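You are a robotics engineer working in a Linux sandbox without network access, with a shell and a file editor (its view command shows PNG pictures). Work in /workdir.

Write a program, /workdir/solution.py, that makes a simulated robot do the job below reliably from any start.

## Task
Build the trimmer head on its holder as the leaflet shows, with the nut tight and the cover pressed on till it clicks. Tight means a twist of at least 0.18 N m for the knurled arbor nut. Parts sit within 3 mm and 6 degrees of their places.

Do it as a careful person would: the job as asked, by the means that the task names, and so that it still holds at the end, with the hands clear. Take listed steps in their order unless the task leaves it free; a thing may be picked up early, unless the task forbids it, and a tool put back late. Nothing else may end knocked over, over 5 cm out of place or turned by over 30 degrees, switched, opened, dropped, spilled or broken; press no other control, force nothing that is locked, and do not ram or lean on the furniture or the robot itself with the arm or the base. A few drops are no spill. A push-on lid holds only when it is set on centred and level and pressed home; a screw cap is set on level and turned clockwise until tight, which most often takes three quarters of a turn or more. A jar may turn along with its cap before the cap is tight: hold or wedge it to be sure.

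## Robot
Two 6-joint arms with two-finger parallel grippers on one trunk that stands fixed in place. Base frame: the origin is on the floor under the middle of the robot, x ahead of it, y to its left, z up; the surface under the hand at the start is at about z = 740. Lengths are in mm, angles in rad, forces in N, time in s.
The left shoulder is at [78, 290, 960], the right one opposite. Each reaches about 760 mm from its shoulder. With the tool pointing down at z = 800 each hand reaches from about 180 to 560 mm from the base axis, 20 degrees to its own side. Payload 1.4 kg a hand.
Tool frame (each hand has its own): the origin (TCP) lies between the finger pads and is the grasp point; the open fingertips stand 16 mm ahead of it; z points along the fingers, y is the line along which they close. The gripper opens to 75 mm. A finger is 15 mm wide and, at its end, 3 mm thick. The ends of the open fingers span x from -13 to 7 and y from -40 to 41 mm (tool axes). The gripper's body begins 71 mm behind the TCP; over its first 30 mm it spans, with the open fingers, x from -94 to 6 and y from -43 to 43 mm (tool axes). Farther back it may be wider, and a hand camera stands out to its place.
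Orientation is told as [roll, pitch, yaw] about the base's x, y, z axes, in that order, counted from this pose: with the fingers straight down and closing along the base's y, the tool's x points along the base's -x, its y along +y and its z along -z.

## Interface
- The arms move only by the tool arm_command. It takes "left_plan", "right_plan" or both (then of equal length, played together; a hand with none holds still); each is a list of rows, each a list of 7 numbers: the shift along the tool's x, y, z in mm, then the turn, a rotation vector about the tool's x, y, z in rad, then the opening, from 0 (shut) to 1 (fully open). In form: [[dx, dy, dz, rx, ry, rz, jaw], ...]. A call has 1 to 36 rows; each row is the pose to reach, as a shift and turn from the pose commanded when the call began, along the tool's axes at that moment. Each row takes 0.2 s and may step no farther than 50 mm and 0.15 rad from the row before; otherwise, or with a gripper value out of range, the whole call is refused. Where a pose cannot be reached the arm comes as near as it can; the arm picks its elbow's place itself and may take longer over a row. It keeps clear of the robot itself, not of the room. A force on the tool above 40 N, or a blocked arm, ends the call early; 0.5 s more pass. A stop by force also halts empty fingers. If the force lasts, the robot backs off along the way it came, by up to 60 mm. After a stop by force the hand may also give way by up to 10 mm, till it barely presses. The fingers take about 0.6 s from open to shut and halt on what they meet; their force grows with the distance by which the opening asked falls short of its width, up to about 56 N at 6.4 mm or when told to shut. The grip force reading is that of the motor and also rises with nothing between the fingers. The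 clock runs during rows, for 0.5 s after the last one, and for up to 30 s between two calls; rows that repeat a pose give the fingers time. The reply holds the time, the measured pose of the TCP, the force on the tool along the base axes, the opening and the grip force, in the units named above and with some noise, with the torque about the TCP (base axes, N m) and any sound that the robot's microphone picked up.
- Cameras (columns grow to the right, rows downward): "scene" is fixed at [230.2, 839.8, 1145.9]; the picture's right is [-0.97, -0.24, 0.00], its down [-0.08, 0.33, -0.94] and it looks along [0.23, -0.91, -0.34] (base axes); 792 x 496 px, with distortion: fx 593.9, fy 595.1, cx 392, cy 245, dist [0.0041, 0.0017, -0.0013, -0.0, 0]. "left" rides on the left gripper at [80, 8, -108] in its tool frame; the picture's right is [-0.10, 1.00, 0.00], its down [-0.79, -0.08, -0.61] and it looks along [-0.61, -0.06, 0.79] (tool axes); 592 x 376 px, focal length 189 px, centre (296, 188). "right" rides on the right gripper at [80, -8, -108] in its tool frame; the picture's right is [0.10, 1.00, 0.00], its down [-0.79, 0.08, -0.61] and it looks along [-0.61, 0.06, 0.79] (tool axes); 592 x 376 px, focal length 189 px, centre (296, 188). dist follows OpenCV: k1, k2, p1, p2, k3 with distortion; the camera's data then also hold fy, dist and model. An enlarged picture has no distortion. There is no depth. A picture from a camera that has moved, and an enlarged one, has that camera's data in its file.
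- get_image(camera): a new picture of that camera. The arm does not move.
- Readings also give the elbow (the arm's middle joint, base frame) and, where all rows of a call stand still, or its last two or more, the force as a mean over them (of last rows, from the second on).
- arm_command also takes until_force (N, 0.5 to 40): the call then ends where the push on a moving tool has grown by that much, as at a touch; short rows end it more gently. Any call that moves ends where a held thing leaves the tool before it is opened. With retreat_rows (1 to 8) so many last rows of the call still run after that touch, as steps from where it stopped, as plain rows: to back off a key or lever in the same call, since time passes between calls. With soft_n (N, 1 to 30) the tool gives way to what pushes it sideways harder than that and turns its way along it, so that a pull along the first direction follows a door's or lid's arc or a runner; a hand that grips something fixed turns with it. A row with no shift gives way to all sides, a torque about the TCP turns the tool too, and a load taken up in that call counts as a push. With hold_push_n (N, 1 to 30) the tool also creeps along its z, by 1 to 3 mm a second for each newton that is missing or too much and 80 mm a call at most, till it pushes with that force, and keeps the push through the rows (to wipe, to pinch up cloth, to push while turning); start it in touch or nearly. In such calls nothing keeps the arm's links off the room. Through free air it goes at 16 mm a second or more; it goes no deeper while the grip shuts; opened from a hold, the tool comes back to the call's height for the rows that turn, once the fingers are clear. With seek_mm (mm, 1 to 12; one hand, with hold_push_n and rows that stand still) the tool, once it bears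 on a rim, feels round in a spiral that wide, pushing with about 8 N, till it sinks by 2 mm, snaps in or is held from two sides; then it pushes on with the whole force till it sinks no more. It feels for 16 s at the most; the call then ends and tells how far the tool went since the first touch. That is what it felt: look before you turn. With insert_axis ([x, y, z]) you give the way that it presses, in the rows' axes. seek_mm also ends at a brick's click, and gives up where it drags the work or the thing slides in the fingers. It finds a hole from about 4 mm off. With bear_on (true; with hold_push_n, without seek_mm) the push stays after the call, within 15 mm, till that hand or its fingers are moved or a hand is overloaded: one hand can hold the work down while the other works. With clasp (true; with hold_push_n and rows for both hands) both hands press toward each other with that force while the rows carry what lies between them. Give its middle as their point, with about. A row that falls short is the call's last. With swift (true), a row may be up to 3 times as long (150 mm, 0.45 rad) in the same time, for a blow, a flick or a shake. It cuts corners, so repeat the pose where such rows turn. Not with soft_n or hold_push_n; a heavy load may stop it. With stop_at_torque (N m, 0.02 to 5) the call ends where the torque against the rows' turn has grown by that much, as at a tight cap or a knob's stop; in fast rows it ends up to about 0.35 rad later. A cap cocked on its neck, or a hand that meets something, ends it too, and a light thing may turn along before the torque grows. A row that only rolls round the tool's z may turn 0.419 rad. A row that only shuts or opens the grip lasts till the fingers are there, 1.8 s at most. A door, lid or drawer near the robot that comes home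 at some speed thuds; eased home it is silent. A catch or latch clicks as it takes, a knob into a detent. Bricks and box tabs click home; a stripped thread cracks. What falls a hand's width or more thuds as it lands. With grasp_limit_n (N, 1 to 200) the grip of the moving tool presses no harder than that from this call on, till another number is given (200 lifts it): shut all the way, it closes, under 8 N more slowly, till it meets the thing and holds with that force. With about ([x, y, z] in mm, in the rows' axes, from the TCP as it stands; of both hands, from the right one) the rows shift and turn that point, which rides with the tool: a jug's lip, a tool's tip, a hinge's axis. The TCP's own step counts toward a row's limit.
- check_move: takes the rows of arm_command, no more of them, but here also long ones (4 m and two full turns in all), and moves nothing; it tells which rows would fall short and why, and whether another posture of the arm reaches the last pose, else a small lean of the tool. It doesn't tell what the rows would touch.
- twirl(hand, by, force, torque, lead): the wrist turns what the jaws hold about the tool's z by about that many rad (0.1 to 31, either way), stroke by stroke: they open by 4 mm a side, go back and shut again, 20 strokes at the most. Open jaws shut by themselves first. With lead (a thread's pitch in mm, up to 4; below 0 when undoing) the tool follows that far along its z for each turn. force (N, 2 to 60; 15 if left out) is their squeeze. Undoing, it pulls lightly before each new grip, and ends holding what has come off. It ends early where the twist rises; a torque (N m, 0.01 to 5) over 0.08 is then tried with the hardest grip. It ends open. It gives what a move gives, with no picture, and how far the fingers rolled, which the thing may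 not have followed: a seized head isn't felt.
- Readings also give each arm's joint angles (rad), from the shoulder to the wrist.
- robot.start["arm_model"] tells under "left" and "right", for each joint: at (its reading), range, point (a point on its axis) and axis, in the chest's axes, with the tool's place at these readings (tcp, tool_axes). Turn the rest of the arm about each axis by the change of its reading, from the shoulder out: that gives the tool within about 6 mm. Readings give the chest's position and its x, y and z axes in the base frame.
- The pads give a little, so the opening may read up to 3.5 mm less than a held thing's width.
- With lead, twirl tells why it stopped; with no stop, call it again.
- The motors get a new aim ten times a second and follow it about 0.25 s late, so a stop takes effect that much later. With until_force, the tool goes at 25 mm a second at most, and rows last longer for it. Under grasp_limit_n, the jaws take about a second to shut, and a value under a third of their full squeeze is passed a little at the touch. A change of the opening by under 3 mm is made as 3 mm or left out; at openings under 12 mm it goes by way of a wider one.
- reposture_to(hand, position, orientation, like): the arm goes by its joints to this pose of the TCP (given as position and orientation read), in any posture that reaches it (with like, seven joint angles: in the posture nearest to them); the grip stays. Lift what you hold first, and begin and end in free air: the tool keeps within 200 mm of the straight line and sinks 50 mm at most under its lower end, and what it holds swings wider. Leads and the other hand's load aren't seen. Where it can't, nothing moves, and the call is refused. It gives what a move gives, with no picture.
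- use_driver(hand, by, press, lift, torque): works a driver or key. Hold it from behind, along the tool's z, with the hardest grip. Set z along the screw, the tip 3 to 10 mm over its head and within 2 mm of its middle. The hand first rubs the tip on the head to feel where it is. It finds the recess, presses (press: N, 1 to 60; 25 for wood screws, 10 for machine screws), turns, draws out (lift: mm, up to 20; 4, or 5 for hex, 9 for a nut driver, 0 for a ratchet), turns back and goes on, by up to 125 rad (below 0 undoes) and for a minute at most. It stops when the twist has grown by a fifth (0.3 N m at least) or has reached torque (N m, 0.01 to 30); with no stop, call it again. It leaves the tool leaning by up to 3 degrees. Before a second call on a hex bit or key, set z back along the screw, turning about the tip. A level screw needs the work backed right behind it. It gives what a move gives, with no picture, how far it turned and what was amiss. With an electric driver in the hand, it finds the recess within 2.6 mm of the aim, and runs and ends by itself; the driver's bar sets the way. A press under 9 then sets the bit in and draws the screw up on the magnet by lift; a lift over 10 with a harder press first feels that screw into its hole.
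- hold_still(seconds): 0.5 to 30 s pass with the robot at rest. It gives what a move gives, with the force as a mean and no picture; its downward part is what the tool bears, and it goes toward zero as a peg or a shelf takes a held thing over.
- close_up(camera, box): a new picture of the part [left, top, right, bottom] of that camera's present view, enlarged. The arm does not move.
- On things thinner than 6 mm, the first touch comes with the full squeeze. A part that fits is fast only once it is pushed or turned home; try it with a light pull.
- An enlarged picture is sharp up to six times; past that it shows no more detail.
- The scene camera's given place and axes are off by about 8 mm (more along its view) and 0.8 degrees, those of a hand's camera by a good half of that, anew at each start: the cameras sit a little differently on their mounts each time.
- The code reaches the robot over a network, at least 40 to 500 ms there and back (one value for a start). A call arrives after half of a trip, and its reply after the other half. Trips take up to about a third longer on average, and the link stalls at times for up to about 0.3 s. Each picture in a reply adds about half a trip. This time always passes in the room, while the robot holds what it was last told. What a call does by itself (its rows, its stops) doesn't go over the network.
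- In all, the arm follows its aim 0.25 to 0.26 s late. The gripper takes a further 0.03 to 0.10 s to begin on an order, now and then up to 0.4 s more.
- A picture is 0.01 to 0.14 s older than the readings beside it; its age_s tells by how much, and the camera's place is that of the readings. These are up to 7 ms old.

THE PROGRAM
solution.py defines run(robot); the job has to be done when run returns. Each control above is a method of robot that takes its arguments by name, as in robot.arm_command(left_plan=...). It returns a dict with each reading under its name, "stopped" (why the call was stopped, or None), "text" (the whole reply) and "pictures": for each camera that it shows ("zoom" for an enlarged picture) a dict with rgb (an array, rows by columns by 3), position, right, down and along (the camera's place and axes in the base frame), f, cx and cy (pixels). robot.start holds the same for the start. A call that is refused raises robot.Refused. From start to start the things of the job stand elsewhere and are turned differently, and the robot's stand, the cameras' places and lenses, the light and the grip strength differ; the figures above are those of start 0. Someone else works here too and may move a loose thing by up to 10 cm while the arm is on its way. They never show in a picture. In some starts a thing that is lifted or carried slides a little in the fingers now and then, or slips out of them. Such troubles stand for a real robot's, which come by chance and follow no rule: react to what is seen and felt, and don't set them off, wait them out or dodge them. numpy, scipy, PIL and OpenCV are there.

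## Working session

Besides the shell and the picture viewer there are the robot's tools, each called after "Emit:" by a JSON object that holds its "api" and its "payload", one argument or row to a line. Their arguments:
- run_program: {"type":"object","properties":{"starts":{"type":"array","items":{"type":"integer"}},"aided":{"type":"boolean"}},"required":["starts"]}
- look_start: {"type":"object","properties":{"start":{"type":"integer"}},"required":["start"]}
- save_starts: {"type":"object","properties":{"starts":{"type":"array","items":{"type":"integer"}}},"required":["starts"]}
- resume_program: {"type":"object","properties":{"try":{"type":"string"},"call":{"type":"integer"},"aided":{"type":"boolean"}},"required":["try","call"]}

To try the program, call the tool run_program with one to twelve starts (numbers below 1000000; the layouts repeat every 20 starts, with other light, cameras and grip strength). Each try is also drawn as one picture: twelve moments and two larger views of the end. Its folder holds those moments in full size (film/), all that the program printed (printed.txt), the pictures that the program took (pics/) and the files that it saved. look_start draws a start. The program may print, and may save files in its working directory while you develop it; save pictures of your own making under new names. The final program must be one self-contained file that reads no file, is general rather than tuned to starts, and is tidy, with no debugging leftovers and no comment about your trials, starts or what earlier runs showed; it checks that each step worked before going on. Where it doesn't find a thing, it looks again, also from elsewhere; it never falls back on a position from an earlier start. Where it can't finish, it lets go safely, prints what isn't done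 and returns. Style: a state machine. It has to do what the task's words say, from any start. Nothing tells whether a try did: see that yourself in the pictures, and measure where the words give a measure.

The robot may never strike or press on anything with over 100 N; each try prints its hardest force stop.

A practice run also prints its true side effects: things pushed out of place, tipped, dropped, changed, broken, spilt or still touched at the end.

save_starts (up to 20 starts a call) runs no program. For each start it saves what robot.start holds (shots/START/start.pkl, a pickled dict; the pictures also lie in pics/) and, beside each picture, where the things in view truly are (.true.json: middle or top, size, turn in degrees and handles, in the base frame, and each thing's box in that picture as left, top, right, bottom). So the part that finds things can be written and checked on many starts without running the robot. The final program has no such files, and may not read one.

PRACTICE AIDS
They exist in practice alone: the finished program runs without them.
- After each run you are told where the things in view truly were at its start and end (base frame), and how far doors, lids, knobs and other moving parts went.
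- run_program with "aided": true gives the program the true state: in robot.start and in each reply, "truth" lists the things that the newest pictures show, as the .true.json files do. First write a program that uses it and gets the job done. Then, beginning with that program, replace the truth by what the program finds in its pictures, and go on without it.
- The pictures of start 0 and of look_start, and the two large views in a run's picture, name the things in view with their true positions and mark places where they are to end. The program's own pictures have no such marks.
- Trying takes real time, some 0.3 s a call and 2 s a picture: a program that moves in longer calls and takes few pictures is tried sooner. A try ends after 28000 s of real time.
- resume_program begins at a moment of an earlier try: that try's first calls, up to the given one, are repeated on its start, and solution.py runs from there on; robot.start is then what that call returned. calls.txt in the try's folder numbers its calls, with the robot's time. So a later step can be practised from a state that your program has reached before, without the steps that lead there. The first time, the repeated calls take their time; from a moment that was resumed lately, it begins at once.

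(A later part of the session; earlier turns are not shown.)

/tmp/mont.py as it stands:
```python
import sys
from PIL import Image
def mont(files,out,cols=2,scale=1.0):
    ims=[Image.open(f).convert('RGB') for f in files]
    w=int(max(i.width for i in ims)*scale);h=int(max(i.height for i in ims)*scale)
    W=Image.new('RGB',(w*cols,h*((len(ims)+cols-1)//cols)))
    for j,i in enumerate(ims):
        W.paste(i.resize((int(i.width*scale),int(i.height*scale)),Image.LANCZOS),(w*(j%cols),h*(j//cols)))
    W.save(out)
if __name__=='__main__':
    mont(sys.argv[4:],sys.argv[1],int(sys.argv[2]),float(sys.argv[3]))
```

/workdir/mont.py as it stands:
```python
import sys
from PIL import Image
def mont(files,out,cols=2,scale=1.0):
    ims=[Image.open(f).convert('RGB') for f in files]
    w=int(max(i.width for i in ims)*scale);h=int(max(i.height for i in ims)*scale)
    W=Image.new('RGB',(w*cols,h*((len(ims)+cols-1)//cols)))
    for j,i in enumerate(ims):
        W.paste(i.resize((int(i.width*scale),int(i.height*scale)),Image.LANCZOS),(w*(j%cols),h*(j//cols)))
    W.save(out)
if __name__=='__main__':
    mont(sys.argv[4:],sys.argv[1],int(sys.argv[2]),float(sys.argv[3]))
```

```bash
cd /workdir; d=$(ls -d runs/* | tail -1); ls $d $d/pics | head -60; cat $d/printed.txt
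```

```text
runs/003_start3:
calls.txt
film
film.png
log.pkl
pics
printed.txt
solution.py

runs/003_start3/pics:
000_left.json
000_left.png
000_right.json
000_right.png
000_scene.json
000_scene.png
003_left.json
003_left.png
004_zoom.json
004_zoom.png
007_left.json
007_left.png
008_zoom.json
008_zoom.png
009_zoom.json
009_zoom.png
066_left.json
066_left.png
067_zoom.json
067_zoom.png
068_zoom.json
068_zoom.png
/workdir/runs/003_start3 ['.link', 'solution.py', 'printed.txt', 'pics'] 2 ['Refused', 'start']
1 arm_command [] 0.9s
  err [-1.1 -0.5  0. ] [-0.4   0.11  0.  ] [-0.8, 0.9, -0.2] [-0.05, 0.0, -0.04] None
2 arm_command [] 0.7s
  err [-96.9  57.9  39.8] [-0.98 -0.51 -0.29] [-4.5, 2.2, -2.3] [-0.02, -0.04, -0.03] None
clock: 4.2
left_position: [423.1, 57.9, 939.8]
left_orientation: [-0.017, -0.009, -0.005]
left_wrist_force: [-4.5, 2.2, -2.3]
left_torque: [-0.02, -0.04, -0.03]
left_finger_gap: 75.0
left_grip_force: 0.2
left_joint angles: [0.534, 0.878, 0.0, 0.726, 1.522, 1.56, 0.529]
left_elbow: [252.0, 187.0, 1129.0]
left hand out of reach, approached as far as the arm can: row 6 (row 6: joint 4 at its end (1 is at the shoulder); short by 30.0 mm and 0.0 rad)
right_position: [299.0, -350.5, 985.0]
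right_orientation: [-0.007, 0.002, 0.0]
right_wrist_force: [-0.5, 0.6, 0.1]
right_torque: [0.02, 0.0, -0.04]
right_finger_gap: 75.0
right_grip_force: 0.0
right_joint angles: [-0.173, 0.058, 0.0, 1.747, 1.337, 1.578, -0.173]
right_elbow: [94.7, -306.2, 1223.9]
left joints allow a turn about the tool's z of: [0.175, -1.571]
chest position: [0.0, -0.1, 960.0]
chest axes: [[1.0, 0.0, 0.0], [0.0, 1.0, 0.0], [0.0, 0.0, 1.0]]
3 get_image ['left'] 0.5s
taken
4 close_up ['zoom'] 0.4s
2.96 times; it has an f, cx and cy of its own
5 arm_command [] 0.6s
  err [-95.6  52.9  44.4] [-1.03 -0.8  -0.01] [0.9, -0.7, 1.1] [0.02, -0.01, 0.04] None
6 get_image ['left'] 0.6s
7 close_up ['zoom'] 0.3s
8 close_up ['zoom'] 0.9s
9 arm_command [] 0.4s
  err [-96.7  53.5  43.3] [-0.92 -0.57 -0.  ] [-2.7, 0.6, -0.2] [0.01, 0.03, 0.04] None
10 arm_command [] 0.4s
  err [-96.9  53.2  41.2] [-0.8 -0.4 -0. ] [-4.9, 1.4, -1.1] [-0.03, -0.04, 0.01] None
11 arm_command [] 0.3s
  err [-96.7  53.   41.7] [-0.92 -0.63 -0.01] [-3.4, 1.9, -0.6] [-0.06, -0.02, 0.02] None
12 arm_command [] 0.4s
  err [-96.2  52.6  42.3] [-0.92 -0.63 -0.01] [-6.3, 2.8, -1.7] [-0.07, -0.03, 0.06] None
13 arm_command [] 0.4s
  err [-96.7  52.3  42.1] [-0.92 -0.63 -0.01] [-3.8, 2.8, -0.6] [-0.02, -0.01, 0.03] None
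14 arm_command [] 0.4s
  err [-96.6  52.1  42. ] [-0.92 -0.63 -0.01] [-3.4, 2.0, -0.9] [0.02, -0.01, 0.06] None
15 arm_command [] 0.6s
  err [-96.4  52.   42.4] [-0.92 -0.63 -0.01] [-3.6, 1.9, -0.8] [-0.02, 0.0, 0.03] None
16 arm_command [] 0.4s
  err [-96.6  51.3  42. ] [-0.92 -0.63 -0.01] [-3.2, 2.6, -0.6] [0.0, 0.01, 0.03] None
17 arm_command [] 0.4s
  err [-95.2  50.9  42.1] [-0.97 -0.69 -0.01] [2.9, -1.7, 1.2] [0.03, 0.02, 0.01] None
18 arm_command [] 0.4s
  err [-95.   51.3  41.2] [-0.8  -0.52 -0.  ] [1.2, -1.0, 2.1] [0.01, 0.0, 0.05] None
19 arm_command [] 0.4s
  err [-96.7  52.8  35.9] [-0.34  0.29  0.  ] [5.7, -2.7, 1.1] [0.01, 0.06, 0.02] None
20 arm_command [] 0.4s
  err [-97.3  53.7  32. ] [-0.17  0.69 -0.11] [5.9, -3.5, 0.1] [0.0, 0.06, 0.02] None
21 arm_command [] 0.4s
  err [-97.1  53.8  32. ] [-0.11  0.8  -0.11] [3.6, -2.0, 0.4] [-0.03, 0.0, 0.02] None
22 arm_command [] 0.6s
  err [-97.2  53.8  32.2] [-0.23  0.69 -0.11] [4.0, -2.4, -0.2] [0.0, 0.02, 0.03] None
23 arm_command [] 0.4s
  err [-97.   54.5  32.3] [-0.11  0.8  -0.11] [4.4, -2.7, 0.3] [0.01, 0.05, 0.04] None
24 arm_command [] 0.4s
  err [-96.7  55.5  32.6] [-0.11  0.69 -0.11] [6.3, -4.1, -0.1] [-0.03, 0.05, 0.04] None
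25 arm_command [] 0.4s
  err [-97.   54.8  31.9] [-0.11  0.8  -0.11] [3.6, -2.1, 0.6] [-0.02, 0.01, 0.02] None
26 arm_command [] 0.4s
  err [-97.4  53.8  32. ] [-0.11  0.8  -0.11] [3.6, -3.1, 0.1] [0.0, 0.03, 0.04] None
27 arm_command [] 0.4s
  err [-97.5  53.3  32.3] [-0.11  0.69  0.  ] [3.7, -2.5, 0.0] [-0.03, 0.06, -0.01] None
28 arm_command [] 0.4s
  err [-97.   52.6  32.1] [-0.17  0.57  0.  ] [2.9, -2.8, 0.0] [-0.01, 0.03, 0.01] None
29 arm_command [] 0.6s
  err [-97.7  52.5  31.4] [-0.11  0.69  0.  ] [3.4, -1.2, 1.8] [0.0, 0.04, 0.01] None
30 arm_command [] 0.4s
  err [-97.7  51.9  31.4] [-0.11  0.8   0.  ] [1.9, -2.3, -0.2] [-0.03, 0.02, 0.04] None
31 arm_command [] 0.4s
  err [-97.7  52.   31.4] [-0.11  0.69  0.  ] [3.4, -2.2, -0.5] [0.01, 0.03, 0.05] None
32 arm_command [] 0.4s
  err [-97.6  52.4  32. ] [-0.11  0.69  0.  ] [3.9, -2.0, 0.2] [0.01, 0.06, 0.01] None
33 arm_command [] 0.4s
  err [-97.8  53.3  32. ] [-0.11  0.8   0.  ] [3.3, -2.2, 0.7] [0.03, 0.0, 0.02] None
34 arm_command [] 0.4s
  err [-98.2  54.3  31.8] [-0.11  0.8   0.  ] [-1.0, 1.3, -0.8] [-0.01, -0.01, 0.02] None
35 arm_command [] 0.4s
  err [-98.4  55.   31.8] [-0.11  0.8  -0.11] [-0.7, -0.6, -0.3] [-0.01, 0.03, 0.0] None
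36 arm_command [] 0.7s
  err [-97.8  55.4  32.3] [-0.23  0.75 -0.11] [-1.1, -1.0, -0.5] [-0.03, 0.0, 0.0] None
37 arm_command [] 0.4s
  err [-98.5  55.3  32.3] [-0.23  0.75 -0.17] [-4.4, 1.4, -0.9] [-0.03, -0.02, -0.02] None
38 arm_command [] 0.4s
  err [-96.8  55.3  34.4] [-0.4   0.29 -0.17] [-1.9, 1.4, -2.0] [-0.03, 0.03, -0.01] None
39 arm_command [] 0.4s
  err [-95.8  55.6  36.3] [-0.57  0.   -0.29] [-2.5, 2.2, -0.6] [-0.01, -0.03, -0.06] None
40 arm_command [] 0.4s
  err [-94.4  55.5  39.6] [-0.8  -0.4  -0.29] [-4.3, 2.6, -0.5] [-0.05, -0.03, -0.04] None
41 arm_command [] 0.4s
  err [-94.   55.3  40.5] [-0.92 -0.57 -0.29] [-4.0, 2.7, -0.6] [0.03, 0.0, -0.04] None
42 arm_command [] 0.4s
  err [-94.1  55.4  40.8] [-0.92 -0.57 -0.29] [-3.3, 2.2, -0.8] [-0.03, 0.01, -0.02] None
43 arm_command [] 0.7s
  err [-94.   55.4  40.9] [-0.92 -0.57 -0.29] [0.3, -0.3, -0.3] [0.0, -0.01, 0.0] None
44 arm_command [] 0.4s
  err [-94.8  55.7  40.4] [-0.8  -0.4  -0.29] [-4.1, 2.3, -1.2] [-0.02, 0.0, 0.0] None
45 arm_command [] 0.4s
  err [-94.7  55.3  39.6] [-0.8  -0.51 -0.29] [0.8, 0.6, -0.2] [0.0, 0.01, -0.03] None
46 arm_command [] 0.4s
  err [-95.1  55.9  39.1] [-0.69 -0.28 -0.29] [-1.4, 0.2, 0.4] [-0.01, -0.05, -0.02] None
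47 arm_command [] 0.4s
  err [-95.1  55.5  39.7] [-0.8  -0.4  -0.29] [-1.2, 0.8, -0.4] [-0.03, 0.01, -0.02] None
48 arm_command [] 0.4s
  err [-95.7  56.3  38.8] [-0.69 -0.17 -0.29] [-2.3, 2.2, 0.1] [0.0, 0.0, -0.02] None
49 arm_command [] 0.4s
  err [-95.   55.6  40.2] [-0.8  -0.4  -0.29] [-4.6, 3.6, -1.8] [0.0, -0.01, -0.04] None
50 arm_command [] 0.7s
  err [-94.3  55.7  41.7] [-0.92 -0.51 -0.29] [2.1, -1.2, 0.9] [0.01, 0.04, 0.0] None
51 arm_command [] 0.4s
  err [-94.5  55.5  42.4] [-0.8  -0.51 -0.29] [0.0, -0.8, -0.3] [0.03, 0.04, -0.02] None
52 arm_command [] 0.4s
  err [-94.4  55.5  42.7] [-0.92 -0.51 -0.29] [-2.0, 1.6, 0.5] [-0.03, 0.0, -0.02] None
53 arm_command [] 0.4s
  err [-93.9  55.2  43.6] [-0.92 -0.57 -0.35] [1.3, -0.1, 0.8] [-0.02, 0.04, 0.01] None
54 arm_command [] 0.4s
  err [-93.8  55.   44.4] [-0.92 -0.68 -0.35] [0.4, 0.8, 1.2] [-0.01, 0.04, -0.02] None
55 arm_command [] 0.4s
  err [-93.3  54.8  43.9] [-1.03 -0.8  -0.29] [3.7, -1.8, 1.4] [-0.01, 0.04, -0.03] None
56 arm_command [] 0.4s
  err [-94.2  55.4  41.3] [-0.8  -0.4  -0.29] [1.5, -1.3, 0.6] [-0.01, 0.03, -0.02] None
57 arm_command [] 1.1s
  err [-94.5  55.7  41.2] [-0.69 -0.28 -0.35] [-3.3, 1.7, 0.2] [-0.03, 0.05, -0.02] None
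58 get_image ['left'] 0.4s
59 close_up ['zoom'] 0.4s
60 close_up ['zoom'] 1.0s
61 hold_still [] 1.2s
clock: 50.6
left_position: [445.5, 55.7, 881.2]
left_orientation: [-0.012, -0.005, -0.006]
left_wrist_force: [-3.0, 1.7, -1.0]
left_mean force: [-2.31, 1.53, -0.38]
left_torque: [-0.01, 0.02, 0.01]
left_finger_gap: 10.0
left_grip_force: 0.0
left_joint angles: [0.515, 0.983, 0.0, 0.77, 1.379, 1.562, 0.51]
left_elbow: [268.1, 182.1, 1107.0]
right_position: [299.0, -350.5, 985.0]
right_orientation: [-0.007, 0.0, 0.0]
right_wrist_force: [-0.8, 0.6, -0.3]
right_mean force: [-0.61, 0.42, -0.18]
right_torque: [-0.06, -0.02, -0.02]
right_finger_gap: 75.0
right_grip_force: 0.1
right_joint angles: [-0.173, 0.058, 0.0, 1.747, 1.337, 1.578, -0.173]
right_elbow: [94.7, -306.2, 1223.9]
chest position: [0.0, -0.1, 960.0]
chest axes: [[1.0, 0.0, 0.0], [0.0, 1.0, 0.0], [0.0, 0.0, 1.0]]
62 check_move [] 0.4s
{'stopped': None, 'text': 'left hand would fall short: row 1 (row 1: joint 4 at its end (1 is at the shoulder); short by 180.0 mm and 0.0 rad; no clear posture reaches the last pose from here)', 'left hand would fall short': 'row 1 (row 1: joint 4 at its end (1 is at the shoulder); short by 180.0 mm and 0.0 rad; no clear posture reaches the last pose from here)', 'pictures': {}}
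```

```bash
cd /workdir; d=runs/003_start3/pics; python3 mont.py /tmp/a.png 2 1 $d/007_left.png $d/008_zoom.png $d/066_left.png $d/067_zoom.png $d/009_zoom.png $d/068_zoom.png; cat $d/007_left.json $d/008_zoom.json
cat > /tmp/k.py <<'EOF'
import pickle, numpy as np
from scipy.spatial.transform import Rotation as Rot
np.set_printoptions(precision=2,suppress=True,linewidth=200)
for i in range(0,20,4):
  s=pickle.load(open(f'shots/{i}/start.pkl','rb'))
  for h in ('left','right'):
    m=s['arm_model'][h]
    q0=np.array(m['at']);P=np.array(m['point']);A=np.array(m['axis'])
    T=np.eye(4)
    pts=[];axs=[]
    q=np.array([0,0,0,np.pi/2,np.pi/2,np.pi/2,0])
    for j in range(7):
        pts.append(T[:3,:3]@P[j]+T[:3,3]);axs.append(T[:3,:3]@A[j])
        R=Rot.from_rotvec(A[j]*(q[j]-q0[j])).as_matrix()
        M=np.eye(4);M[:3,:3]=R;M[:3,3]=P[j]-R@P[j]
        T=T@M
    print(i,h,np.array(pts).ravel(),T[:3,:3]@m['tcp']+T[:3,3]); 
    if i==0: print(np.array(axs).ravel(), (T[:3,:3]@np.array(m['tool_axes']).T).ravel())
for i in range(20):
  s=pickle.load(open(f'shots/{i}/start.pkl','rb'))
  p=s['pictures']
  print(i,p['scene']['position'],p['scene']['along'],p['scene']['f'],p['scene'].get('dist'),p['left']['f'],p['right']['f'],s['left_position'],s['right_position'],s['chest position'], p['scene']['rgb'].shape)
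EOF
python3 /tmp/k.py
```

```text
{"position": [364.6, 62.2, 991.6], "right": [0.0978, 0.9951, -0.0166], "down": [0.778, -0.066, 0.6248], "along": [0.6207, -0.0739, -0.7806], "f": 188.7, "cx": 296.0, "cy": 188.0, "age_s": 0.046}{"position": [364.6, 62.2, 991.6], "right": [0.0978, 0.9951, -0.0166], "down": [0.778, -0.0661, 0.6247], "along": [0.6206, -0.0739, -0.7807], "f": 558.6, "cx": 296.0, "cy": 188.0, "age_s": 0.03}0 left [ 60.   300.   -40.9   79.96 299.95   0.    79.96 299.95   0.    80.05 300.01 264.01 325.02 299.92 323.98 364.51 300.05 249.95 325.03 299.98 214.68] [280.97 300.03  83.66]
[ 0.  0. -1. -0.  1.  0.  0.  0.  0. -0.  1. -0. -0.  1. -0.  1.  0. -0.  0. -0.  1.] [-1. -0. -0. -0.  1.  0.  0.  0. -1.]
0 right [  60.   -300.    -40.9    80.   -299.96    0.     80.   -299.96    0.     80.02 -299.97  263.98  325.03 -299.95  324.    364.53 -300.01  249.96  324.95 -300.    214.7 ] [ 280.93 -300.03   83.72]
[ 0.  0.  1. -0.  1.  0.  0.  0.  0. -0.  1. -0. -0.  1. -0. -1. -0.  0. -0.  0. -1.] [-1. -0. -0. -0.  1.  0.  0.  0. -1.]
4 left [ 60.   300.   -40.9   80.05 299.95   0.    80.05 299.95   0.    80.   299.95 263.96 325.06 299.96 324.01 364.55 300.   249.96 324.98 299.98 214.7 ] [280.99 299.94  83.7 ]
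4 right [  60.   -300.    -40.9    79.97 -299.98    0.     79.97 -299.98    0.     80.01 -299.94  263.99  325.   -299.94  324.    364.45 -300.04  250.05  325.01 -299.98  214.7 ] [ 280.97 -299.98   83.69]
8 left [ 60.   300.   -40.9   80.01 300.01  -0.    80.01 300.01  -0.    79.94 299.98 264.04 325.03 299.95 323.98 364.48 299.99 250.   324.98 300.04 214.67] [281.   299.98  83.69]
8 right [  60.   -300.    -40.9    79.97 -299.96    0.     79.97 -299.96    0.     79.97 -299.97  263.98  325.03 -300.01  323.95  364.52 -300.03  250.02  325.05 -299.98  214.74] [ 281.03 -300.     83.67]
12 left [ 60.   300.   -40.9   80.   299.98   0.    80.   299.98   0.    79.98 299.96 264.01 325.06 299.96 323.94 364.52 300.05 249.93 325.   299.98 214.64] [281.02 299.99  83.69]
12 right [  60.   -300.    -40.9    79.96 -299.97   -0.     79.96 -299.97   -0.     80.02 -300.    264.02  324.98 -300.01  323.99  364.5  -299.99  250.01  324.99 -299.99  214.68] [ 281.02 -300.02   83.66]
16 left [ 60.   300.   -40.9   80.03 299.99   0.    80.03 299.99   0.    79.96 299.99 264.03 324.94 299.98 323.98 364.47 299.97 249.98 325.03 300.03 214.68] [280.98 299.99  83.73]
16 right [  60.   -300.    -40.9    80.06 -299.95    0.     80.06 -299.95    0.     80.02 -299.99  263.96  325.03 -300.    323.97  364.5  -300.03  250.05  324.96 -300.05  214.67] [ 281.03 -299.99   83.68]
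0 [ 230.2  839.8 1145.9] [ 0.23 -0.91 -0.34] 593.9 [ 0.  0. -0. -0.  0.] 188.7 188.7 [300.6, 142.6, 985.1] [256.7, -461.6, 1033.0] [0.1, 0.0, 959.9] (496, 792, 3)
1 [ 318.4  933.3 1137.5] [ 0.12 -0.95 -0.29] 665.6 [ 0.  0. -0. -0.  0.] 188.7 188.7 [312.2, 118.6, 984.2] [261.0, -74.7, 984.9] [-0.1, -0.1, 960.0] (496, 792, 3)
2 [ 206.6 1135.5 1393.2] [ 0.18 -0.89 -0.43] 665.6 [ 0.  0. -0. -0.  0.] 188.7 188.7 [300.2, 142.3, 984.5] [312.5, -113.6, 985.0] [0.1, 0.1, 960.1] (496, 792, 3)
3 [ 119.9  844.7 1142.2] [ 0.35 -0.89 -0.29] 665.6 [ 0.  0. -0. -0.  0.] 188.7 188.7 [307.8, 125.7, 985.2] [306.6, -139.3, 986.8] [0.0, -0.1, 960.0] (496, 792, 3)
4 [ 150.9  760.9 1188.8] [ 0.37 -0.84 -0.39] 580.2 [ 0.  0. -0. -0.  0.] 188.7 188.7 [311.4, 125.6, 1005.9] [261.7, -467.7, 1006.5] [0.0, -0.1, 960.0] (496, 792, 3)
5 [ 198.5 -777.8 1184. ] [ 0.29  0.89 -0.35] 663.9 [ 0.  0. -0. -0.  0.] 188.7 188.7 [262.5, 461.4, 1029.3] [293.5, -158.9, 984.8] [-0.1, 0.0, 960.0] (496, 792, 3)
6 [ 263.9 -832.6 1259.5] [ 0.19  0.89 -0.42] 665.6 [ 0.  0. -0. -0.  0.] 188.7 188.7 [295.2, 157.7, 1009.3] [261.8, -73.8, 984.2] [-0.1, 0.0, 960.1] (496, 792, 3)
7 [ 184.2  754.8 1098.7] [ 0.36 -0.9  -0.26] 658.6 [ 0.  0. -0. -0.  0.] 188.7 188.7 [293.7, 159.9, 983.9] [268.9, -458.1, 982.5] [0.2, -0.0, 960.0] (496, 792, 3)
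8 [ 183.2 -890.9 1098.5] [ 0.34  0.91 -0.23] 665.6 [ 0.  0. -0. -0.  0.] 188.7 188.7 [253.8, 471.2, 1026.0] [315.6, -107.4, 986.2] [-0.1, 0.0, 960.0] (496, 792, 3)
9 [ 121.8  728.9 1226.5] [ 0.42 -0.81 -0.41] 620.1 [ 0.  0. -0. -0.  0.] 188.7 188.7 [293.4, 158.5, 984.8] [276.6, -450.0, 982.8] [-0.1, -0.0, 960.0] (496, 792, 3)
10 [ 212.9 1087.6 1306.1] [ 0.19 -0.91 -0.37] 665.6 [ 0.  0. -0. -0.  0.] 188.7 188.7 [315.1, 103.5, 985.4] [262.2, -463.3, 1007.6] [0.1, 0.1, 959.9] (496, 792, 3)
11 [  85.5  971.2 1121.4] [ 0.37 -0.9  -0.24] 665.6 [ 0.  0. -0. -0.  0.] 188.7 188.7 [265.9, 457.3, 1023.0] [298.1, -147.9, 984.8] [0.1, -0.1, 960.0] (496, 792, 3)
12 [ 178.6  790.6 1138.2] [ 0.35 -0.88 -0.32] 613.4 [ 0.  0. -0. -0.  0.] 188.7 188.7 [313.6, 110.2, 985.5] [266.6, -454.0, 982.2] [-0.2, 0.1, 960.1] (496, 792, 3)
13 [ -15.8 1014.6 1386.5] [ 0.4  -0.81 -0.44] 665.6 [ 0.  0. -0. -0.  0.] 188.7 188.7 [252.8, 100.8, 1027.4] [265.1, -464.0, 983.2] [0.3, -0.1, 960.0] (496, 792, 3)
14 [ 137.3 -823.1 1211.7] [ 0.4   0.85 -0.36] 665.6 [ 0.  0. -0. -0.  0.] 188.7 188.7 [298.6, 145.3, 984.4] [307.1, -128.2, 984.5] [-0.0, 0.1, 960.0] (496, 792, 3)
15 [ -80.9 1090.9 1179.3] [ 0.47 -0.85 -0.23] 665.6 [ 0.  0. -0. -0.  0.] 188.7 188.7 [307.6, 128.5, 984.6] [296.2, -155.2, 984.5] [0.1, -0.1, 960.1] (496, 792, 3)
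16 [ -57.2 -746.3 1162.9] [ 0.65  0.7  -0.29] 665.6 [ 0.  0. -0. -0.  0.] 188.7 188.7 [312.8, 115.1, 984.6] [300.5, -139.9, 984.8] [-0.0, -0.1, 960.0] (496, 792, 3)
17 [ 161.5  777.8 1170. ] [ 0.33 -0.87 -0.36] 597.6 [ 0.  0. -0. -0.  0.] 188.7 188.7 [306.7, 135.4, 984.0] [263.2, -464.2, 982.5] [-0.2, -0.0, 960.1] (496, 792, 3)
18 [ 386.2  848.4 1223.8] [ 0.09 -0.9  -0.44] 560.7 [ 0.  0. -0. -0.  0.] 188.7 188.7 [306.3, 129.2, 984.8] [259.7, -469.3, 982.4] [0.0, -0.1, 960.0] (496, 792, 3)
19 [ 409.6 -881.2 1277.5] [ 0.01  0.89 -0.45] 641.7 [ 0.  0. -0. -0.  0.] 188.7 188.7 [315.3, 104.7, 984.9] [260.2, -469.3, 1020.3] [-0.0, 0.1, 960.0] (496, 792, 3)
```

View /tmp/a.png

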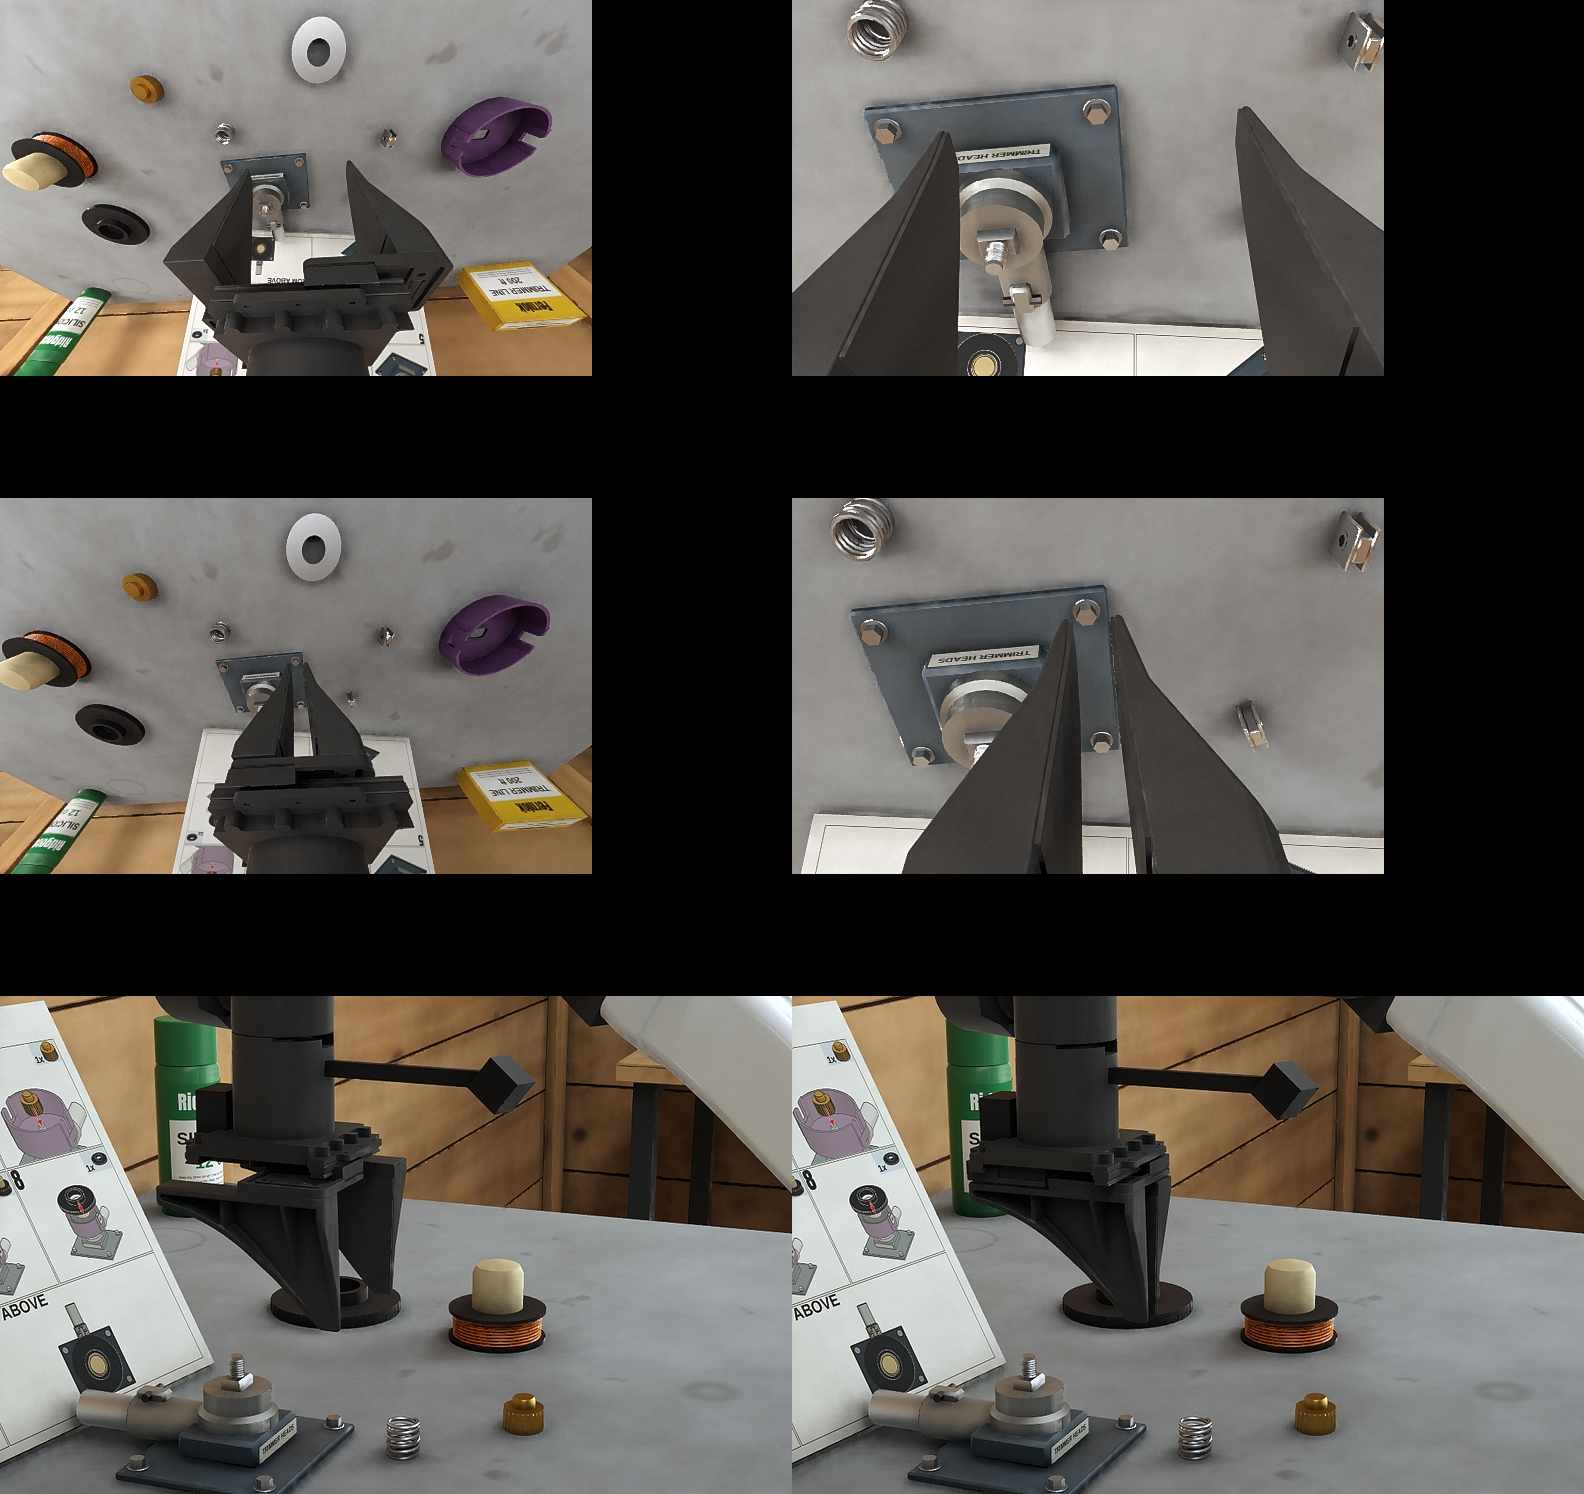

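```bash
mkdir -p /workdir/dev && cd /workdir/dev; cat > kin.py <<'EOF'
import numpy as np
from scipy.spatial.transform import Rotation as Rot
DOWN=np.diag([-1.,1.,-1.])
def rx(a): c,s=np.cos(a),np.sin(a); return np.array([[1,0,0],[0,c,-s],[0,s,c]])
def ry(a): c,s=np.cos(a),np.sin(a); return np.array([[c,0,s],[0,1,0],[-s,0,c]])
def rz(a): c,s=np.cos(a),np.sin(a); return np.array([[c,-s,0],[s,c,0],[0,0,1]])
LO=np.array([-2.58,-1.536,0.035,-1.536,0.035,-2.059]);HI=np.array([3.02,2.059,3.054,1.536,3.107,2.059])
def ik(h,p,R):
    s=1 if h=='left' else -1
    w=p-R@np.array([44,0,166.3])-np.array([60,300*s,960])
    az=np.arctan2(w[1],w[0])
    M=rz(-az)@R@DOWN
    th=np.arctan2(M[0,2],M[2,2]); b=-np.arcsin(M[1,2]); c=np.arctan2(M[1,0],M[1,1])
    r=np.hypot(w[0],w[1])-20+74*np.sin(th); z=w[2]+74*np.cos(th)
    L1,L2=264,np.hypot(245,60)
    d=np.hypot(r,z)
    if d>L1+L2: return None
    q2=np.arctan2(r,z)-np.arccos((L1*L1+d*d-L2*L2)/(2*L1*d))
    e=np.pi-np.arccos((L1*L1+L2*L2-d*d)/(2*L1*L2))
    q3=e+np.arctan2(60,245)
    return np.array([-s*az,q2,q3,np.pi+th-q2-q3,np.pi/2+s*b,s*c])
def tool(yaw,lean): return rz(np.radians(yaw))@ry(-np.radians(lean))@DOWN
def margin(h,p,R):
    q=ik(h,np.array(p,float),R)
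    if q is None: return -1
    return min((q-LO).min(),(HI-q).min())
if __name__=='__main__':
    import pickle
    np.set_printoptions(precision=3,suppress=True,linewidth=200)
    s=pickle.load(open('../shots/0/start.pkl','rb'))
    for h in ('left','right'):
        print(ik(h,np.array(s[h+'_position']),Rot.from_euler('xyz',s[h+'_orientation']).as_matrix()@DOWN),s[h+'_joint angles'])
    for z in (750,790,810,850,880,920):
        print(z,[(l,max([r for r in range(300,800,5) if margin('left',[60+r,300,z],tool(0,l))>0.06],default=0)) for l in range(0,65,5)])
EOF
python3 kin.py
```

```text
[0.5   0.197 1.588 1.351 1.56  0.498] [0.499, 0.197, 0.0, 1.588, 1.351, 1.56, 0.497]
[-0.585  0.075  1.535  1.519  1.582 -0.582] [-0.585, 0.077, 0.0, 1.534, 1.52, 1.581, -0.581]
750 [(0, 490), (5, 510), (10, 530), (15, 550), (20, 575), (25, 595), (30, 615), (35, 635), (40, 655), (45, 670), (50, 690), (55, 705), (60, 715)]
790 [(0, 485), (5, 505), (10, 525), (15, 550), (20, 570), (25, 590), (30, 610), (35, 635), (40, 655), (45, 670), (50, 690), (55, 705), (60, 720)]
810 [(0, 480), (5, 500), (10, 525), (15, 545), (20, 565), (25, 590), (30, 610), (35, 630), (40, 650), (45, 670), (50, 690), (55, 705), (60, 720)]
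850 [(0, 470), (5, 495), (10, 515), (15, 535), (20, 560), (25, 580), (30, 600), (35, 625), (40, 645), (45, 665), (50, 685), (55, 700), (60, 720)]
880 [(0, 455), (5, 480), (10, 505), (15, 525), (20, 550), (25, 570), (30, 595), (35, 615), (40, 635), (45, 660), (50, 680), (55, 695), (60, 715)]
920 [(0, 430), (5, 460), (10, 490), (15, 510), (20, 535), (25, 555), (30, 580), (35, 600), (40, 625), (45, 645), (50, 670), (55, 690), (60, 705)]
```

```bash
cd /workdir/dev; cat > base.py <<'EOF'
import pickle, time
class Log:
    def __init__(s,robot):
        s.robot=robot; s.log=[]; s.last=robot.start
        s.cmd={h:s.pose(h) for h in ('left','right')}
        s.add('start',{},robot.start)
    def add(s,name,k,r):
        s.log.append((name,k,{a:b for a,b in r.items() if a!='pictures'},{c:{a:b for a,b in p.items() if a!='rgb'} for c,p in r.get('pictures',{}).items()}))
    def pose(s,h):
        return np.array(s.last[h+'_position']), Rot.from_euler('xyz',s.last[h+'_orientation']).as_matrix()@DOWN
    def call(s,name,**k):
        r=getattr(s.robot,name)(**k); s.add(name,k,r)
        if 'left_position' in r: s.last=r
        return r
    def go(s,h,p,R,jaw=1.0,step=30,hold=1,show=True,**kw):
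        p=np.array(p,float)
        if margin(h,p,R)<0.02: print('unreachable',h,p); return None
        p0,Rc=s.cmd[h]
        d=Rc.T@(p-p0); w=Rot.from_matrix(Rc.T@R).as_rotvec()
        n=int(max(1,np.ceil(np.linalg.norm(d)/step),np.ceil(np.linalg.norm(w)/0.12)))
        rows=[list(d*(i+1)/n)+list(w*(i+1)/n)+[jaw] for i in range(n)]
        rows+= [rows[-1]]*hold
        r=s.call('arm_command',**{h+'_plan':[[float(x) for x in q] for q in rows]},**kw)
        s.cmd[h]=(p,R)
        pm,Rm=s.pose(h)
        if show: print(len(s.log)-1,h,p,'err',np.round(pm-p,1),np.round(np.degrees(Rot.from_matrix(Rm@R.T).as_rotvec()),2),r[h+'_wrist_force'],r[h+'_torque'],r['stopped'], [l for l in r['text'].split('\n') if 'reach' in l])
        return r
    def zoom(s,cam,pic,X,z):
        d=np.array(X)-pic['position']; u=pic['cx']+pic['f']*(d@pic['right'])/(d@pic['along']); v=pic['cy']+pic['f']*(d@pic['down'])/(d@pic['along'])
        H,W=pic['rgb'].shape[:2]
        if d@pic['along']<0 or not(0<u<W and 0<v<H): return
        w,h=W/z/2,H/z/2
        u=np.clip(u,w,W-w);v=np.clip(v,h,H-h)
        return s.call('close_up',camera=cam,box=[float(u-w),float(v-h),float(u+w),float(v+h)])
    def save(s): pickle.dump(s.log,open('log.pkl','wb'))
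EOF
python3 - <<'EOF'
import pickle, numpy as np, cv2
from kin import *
for i in range(20):
    s=pickle.load(open(f'../shots/{i}/start.pkl','rb'))
    p=s['pictures']['scene']
    xs,ys=np.meshgrid(np.arange(400,750,2.),np.arange(-150,150,2.))
    d=np.stack([xs,ys,0*xs+746],-1)-p['position']
    u=p['cx']+p['f']*(d@p['right'])/(d@p['along']);v=p['cy']+p['f']*(d@p['down'])/(d@p['along'])
    im=cv2.remap(p['rgb'],u.astype('f4'),v.astype('f4'),cv2.INTER_LINEAR).astype(float)
    g=np.median(im.reshape(-1,3),0); n=im/g
    m=((n[...,2]>1.2*n[...,0])&(n.mean(-1)<0.75)).astype('f4')
    b=cv2.blur(m,(61,61)); j=np.unravel_index(b.argmax(),b.shape)
    x,y=xs[j],ys[j]
    print(i,x,y,round(b.max(),2),round(np.hypot(x-60,y-300)),round(np.hypot(x-60,y+300)))
EOF
```

```text
0 524.0 14.0 0.19 545 560
1 508.0 36.0 0.2 520 560
2 564.0 -16.0 0.22 595 579
3 552.0 -4.0 0.38 578 574
4 536.0 -6.0 0.25 566 559
5 530.0 -38.0 0.29 579 538
6 536.0 -20.0 0.4 574 552
7 540.0 6.0 0.33 563 569
8 544.0 -10.0 0.28 575 564
9 544.0 22.0 0.34 558 581
10 540.0 124.0 0.32 511 640
11 566.0 -60.0 0.17 621 560
12 542.0 -20.0 0.25 579 557
13 576.0 -46.0 0.27 621 575
14 552.0 -6.0 0.25 579 573
15 548.0 -14.0 0.43 580 566
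16 554.0 -16.0 0.27 586 570
17 514.0 22.0 0.34 532 557
18 550.0 2.0 0.21 574 576
19 534.0 -44.0 0.15 586 539
```

```bash
cd /workdir/dev; cat > exp1.py <<'EOF'
def run(robot):
    L=Log(robot)
    truth=robot.start['truth']
    sc=robot.start['pictures']['scene']
    Hc=np.array([550,-8,775.])
    def look(h,zooms):
        pic=L.call('get_image',camera=h)['pictures'][h]
        for X,z in zooms: L.zoom(h,pic,X,z)
    L.go('left',[300,330,985],tool(0,0)); L.go('right',[300,-330,985],tool(0,0))
    L.call('get_image',camera='scene')
    for t in truth: L.zoom('scene',sc,t['centre'],6 if t['size'][0]<90 else 4.5)
    L.zoom('scene',sc,Hc,4.5); L.zoom('scene',sc,Hc+[0,0,10],6)
    T={}
    for t in truth: T.setdefault(t['name'],[]).append(np.array(t['centre']))
    for h,sg in (('left',1),('right',-1)):
        names=['guard cup','spool housing','line eyelet'] if h=='left' else ['spool spring','wound spool','knurled arbor nut','spool cover']
        for X,dist,z in [(Hc,100,2)]+[(x,70 if n in ('spool housing','wound spool','spool cover') else 45,2.2 if n in ('spool housing','wound spool','spool cover') else 4) for n in names for x in T[n]]:
            az=np.degrees(np.arctan2(X[1]-300*sg,X[0]-60))
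            for dy in ((0,-40,40) if X is Hc else (0,)):
                for lean in range(0,60,5):
                    R=tool(az+dy,lean)
                    p=X-R[:,2]*dist-R[:,0]*(-10)
                    p[2]=max(p[2],835)
                    if margin(h,p,R)>0.1: break
                up=L.cmd[h][0].copy(); 
                if up[2]<870:
                    L.go(h,up-L.cmd[h][1][:,2]*40,L.cmd[h][1])
                L.go(h,p,R,hold=2)
                look(h,[(X,z)]+([(X,3.5)] if X is Hc else []))
        L.go(h,L.cmd[h][0]-L.cmd[h][1][:,2]*60,L.cmd[h][1])
        L.go(h,[300,330*sg,985],tool(0,0))
    L.save()
EOF
sed '/^if __name__/,$d' kin.py > kin0.py; cat kin0.py base.py exp1.py > ../solution.py
```

```text
(no output)
```

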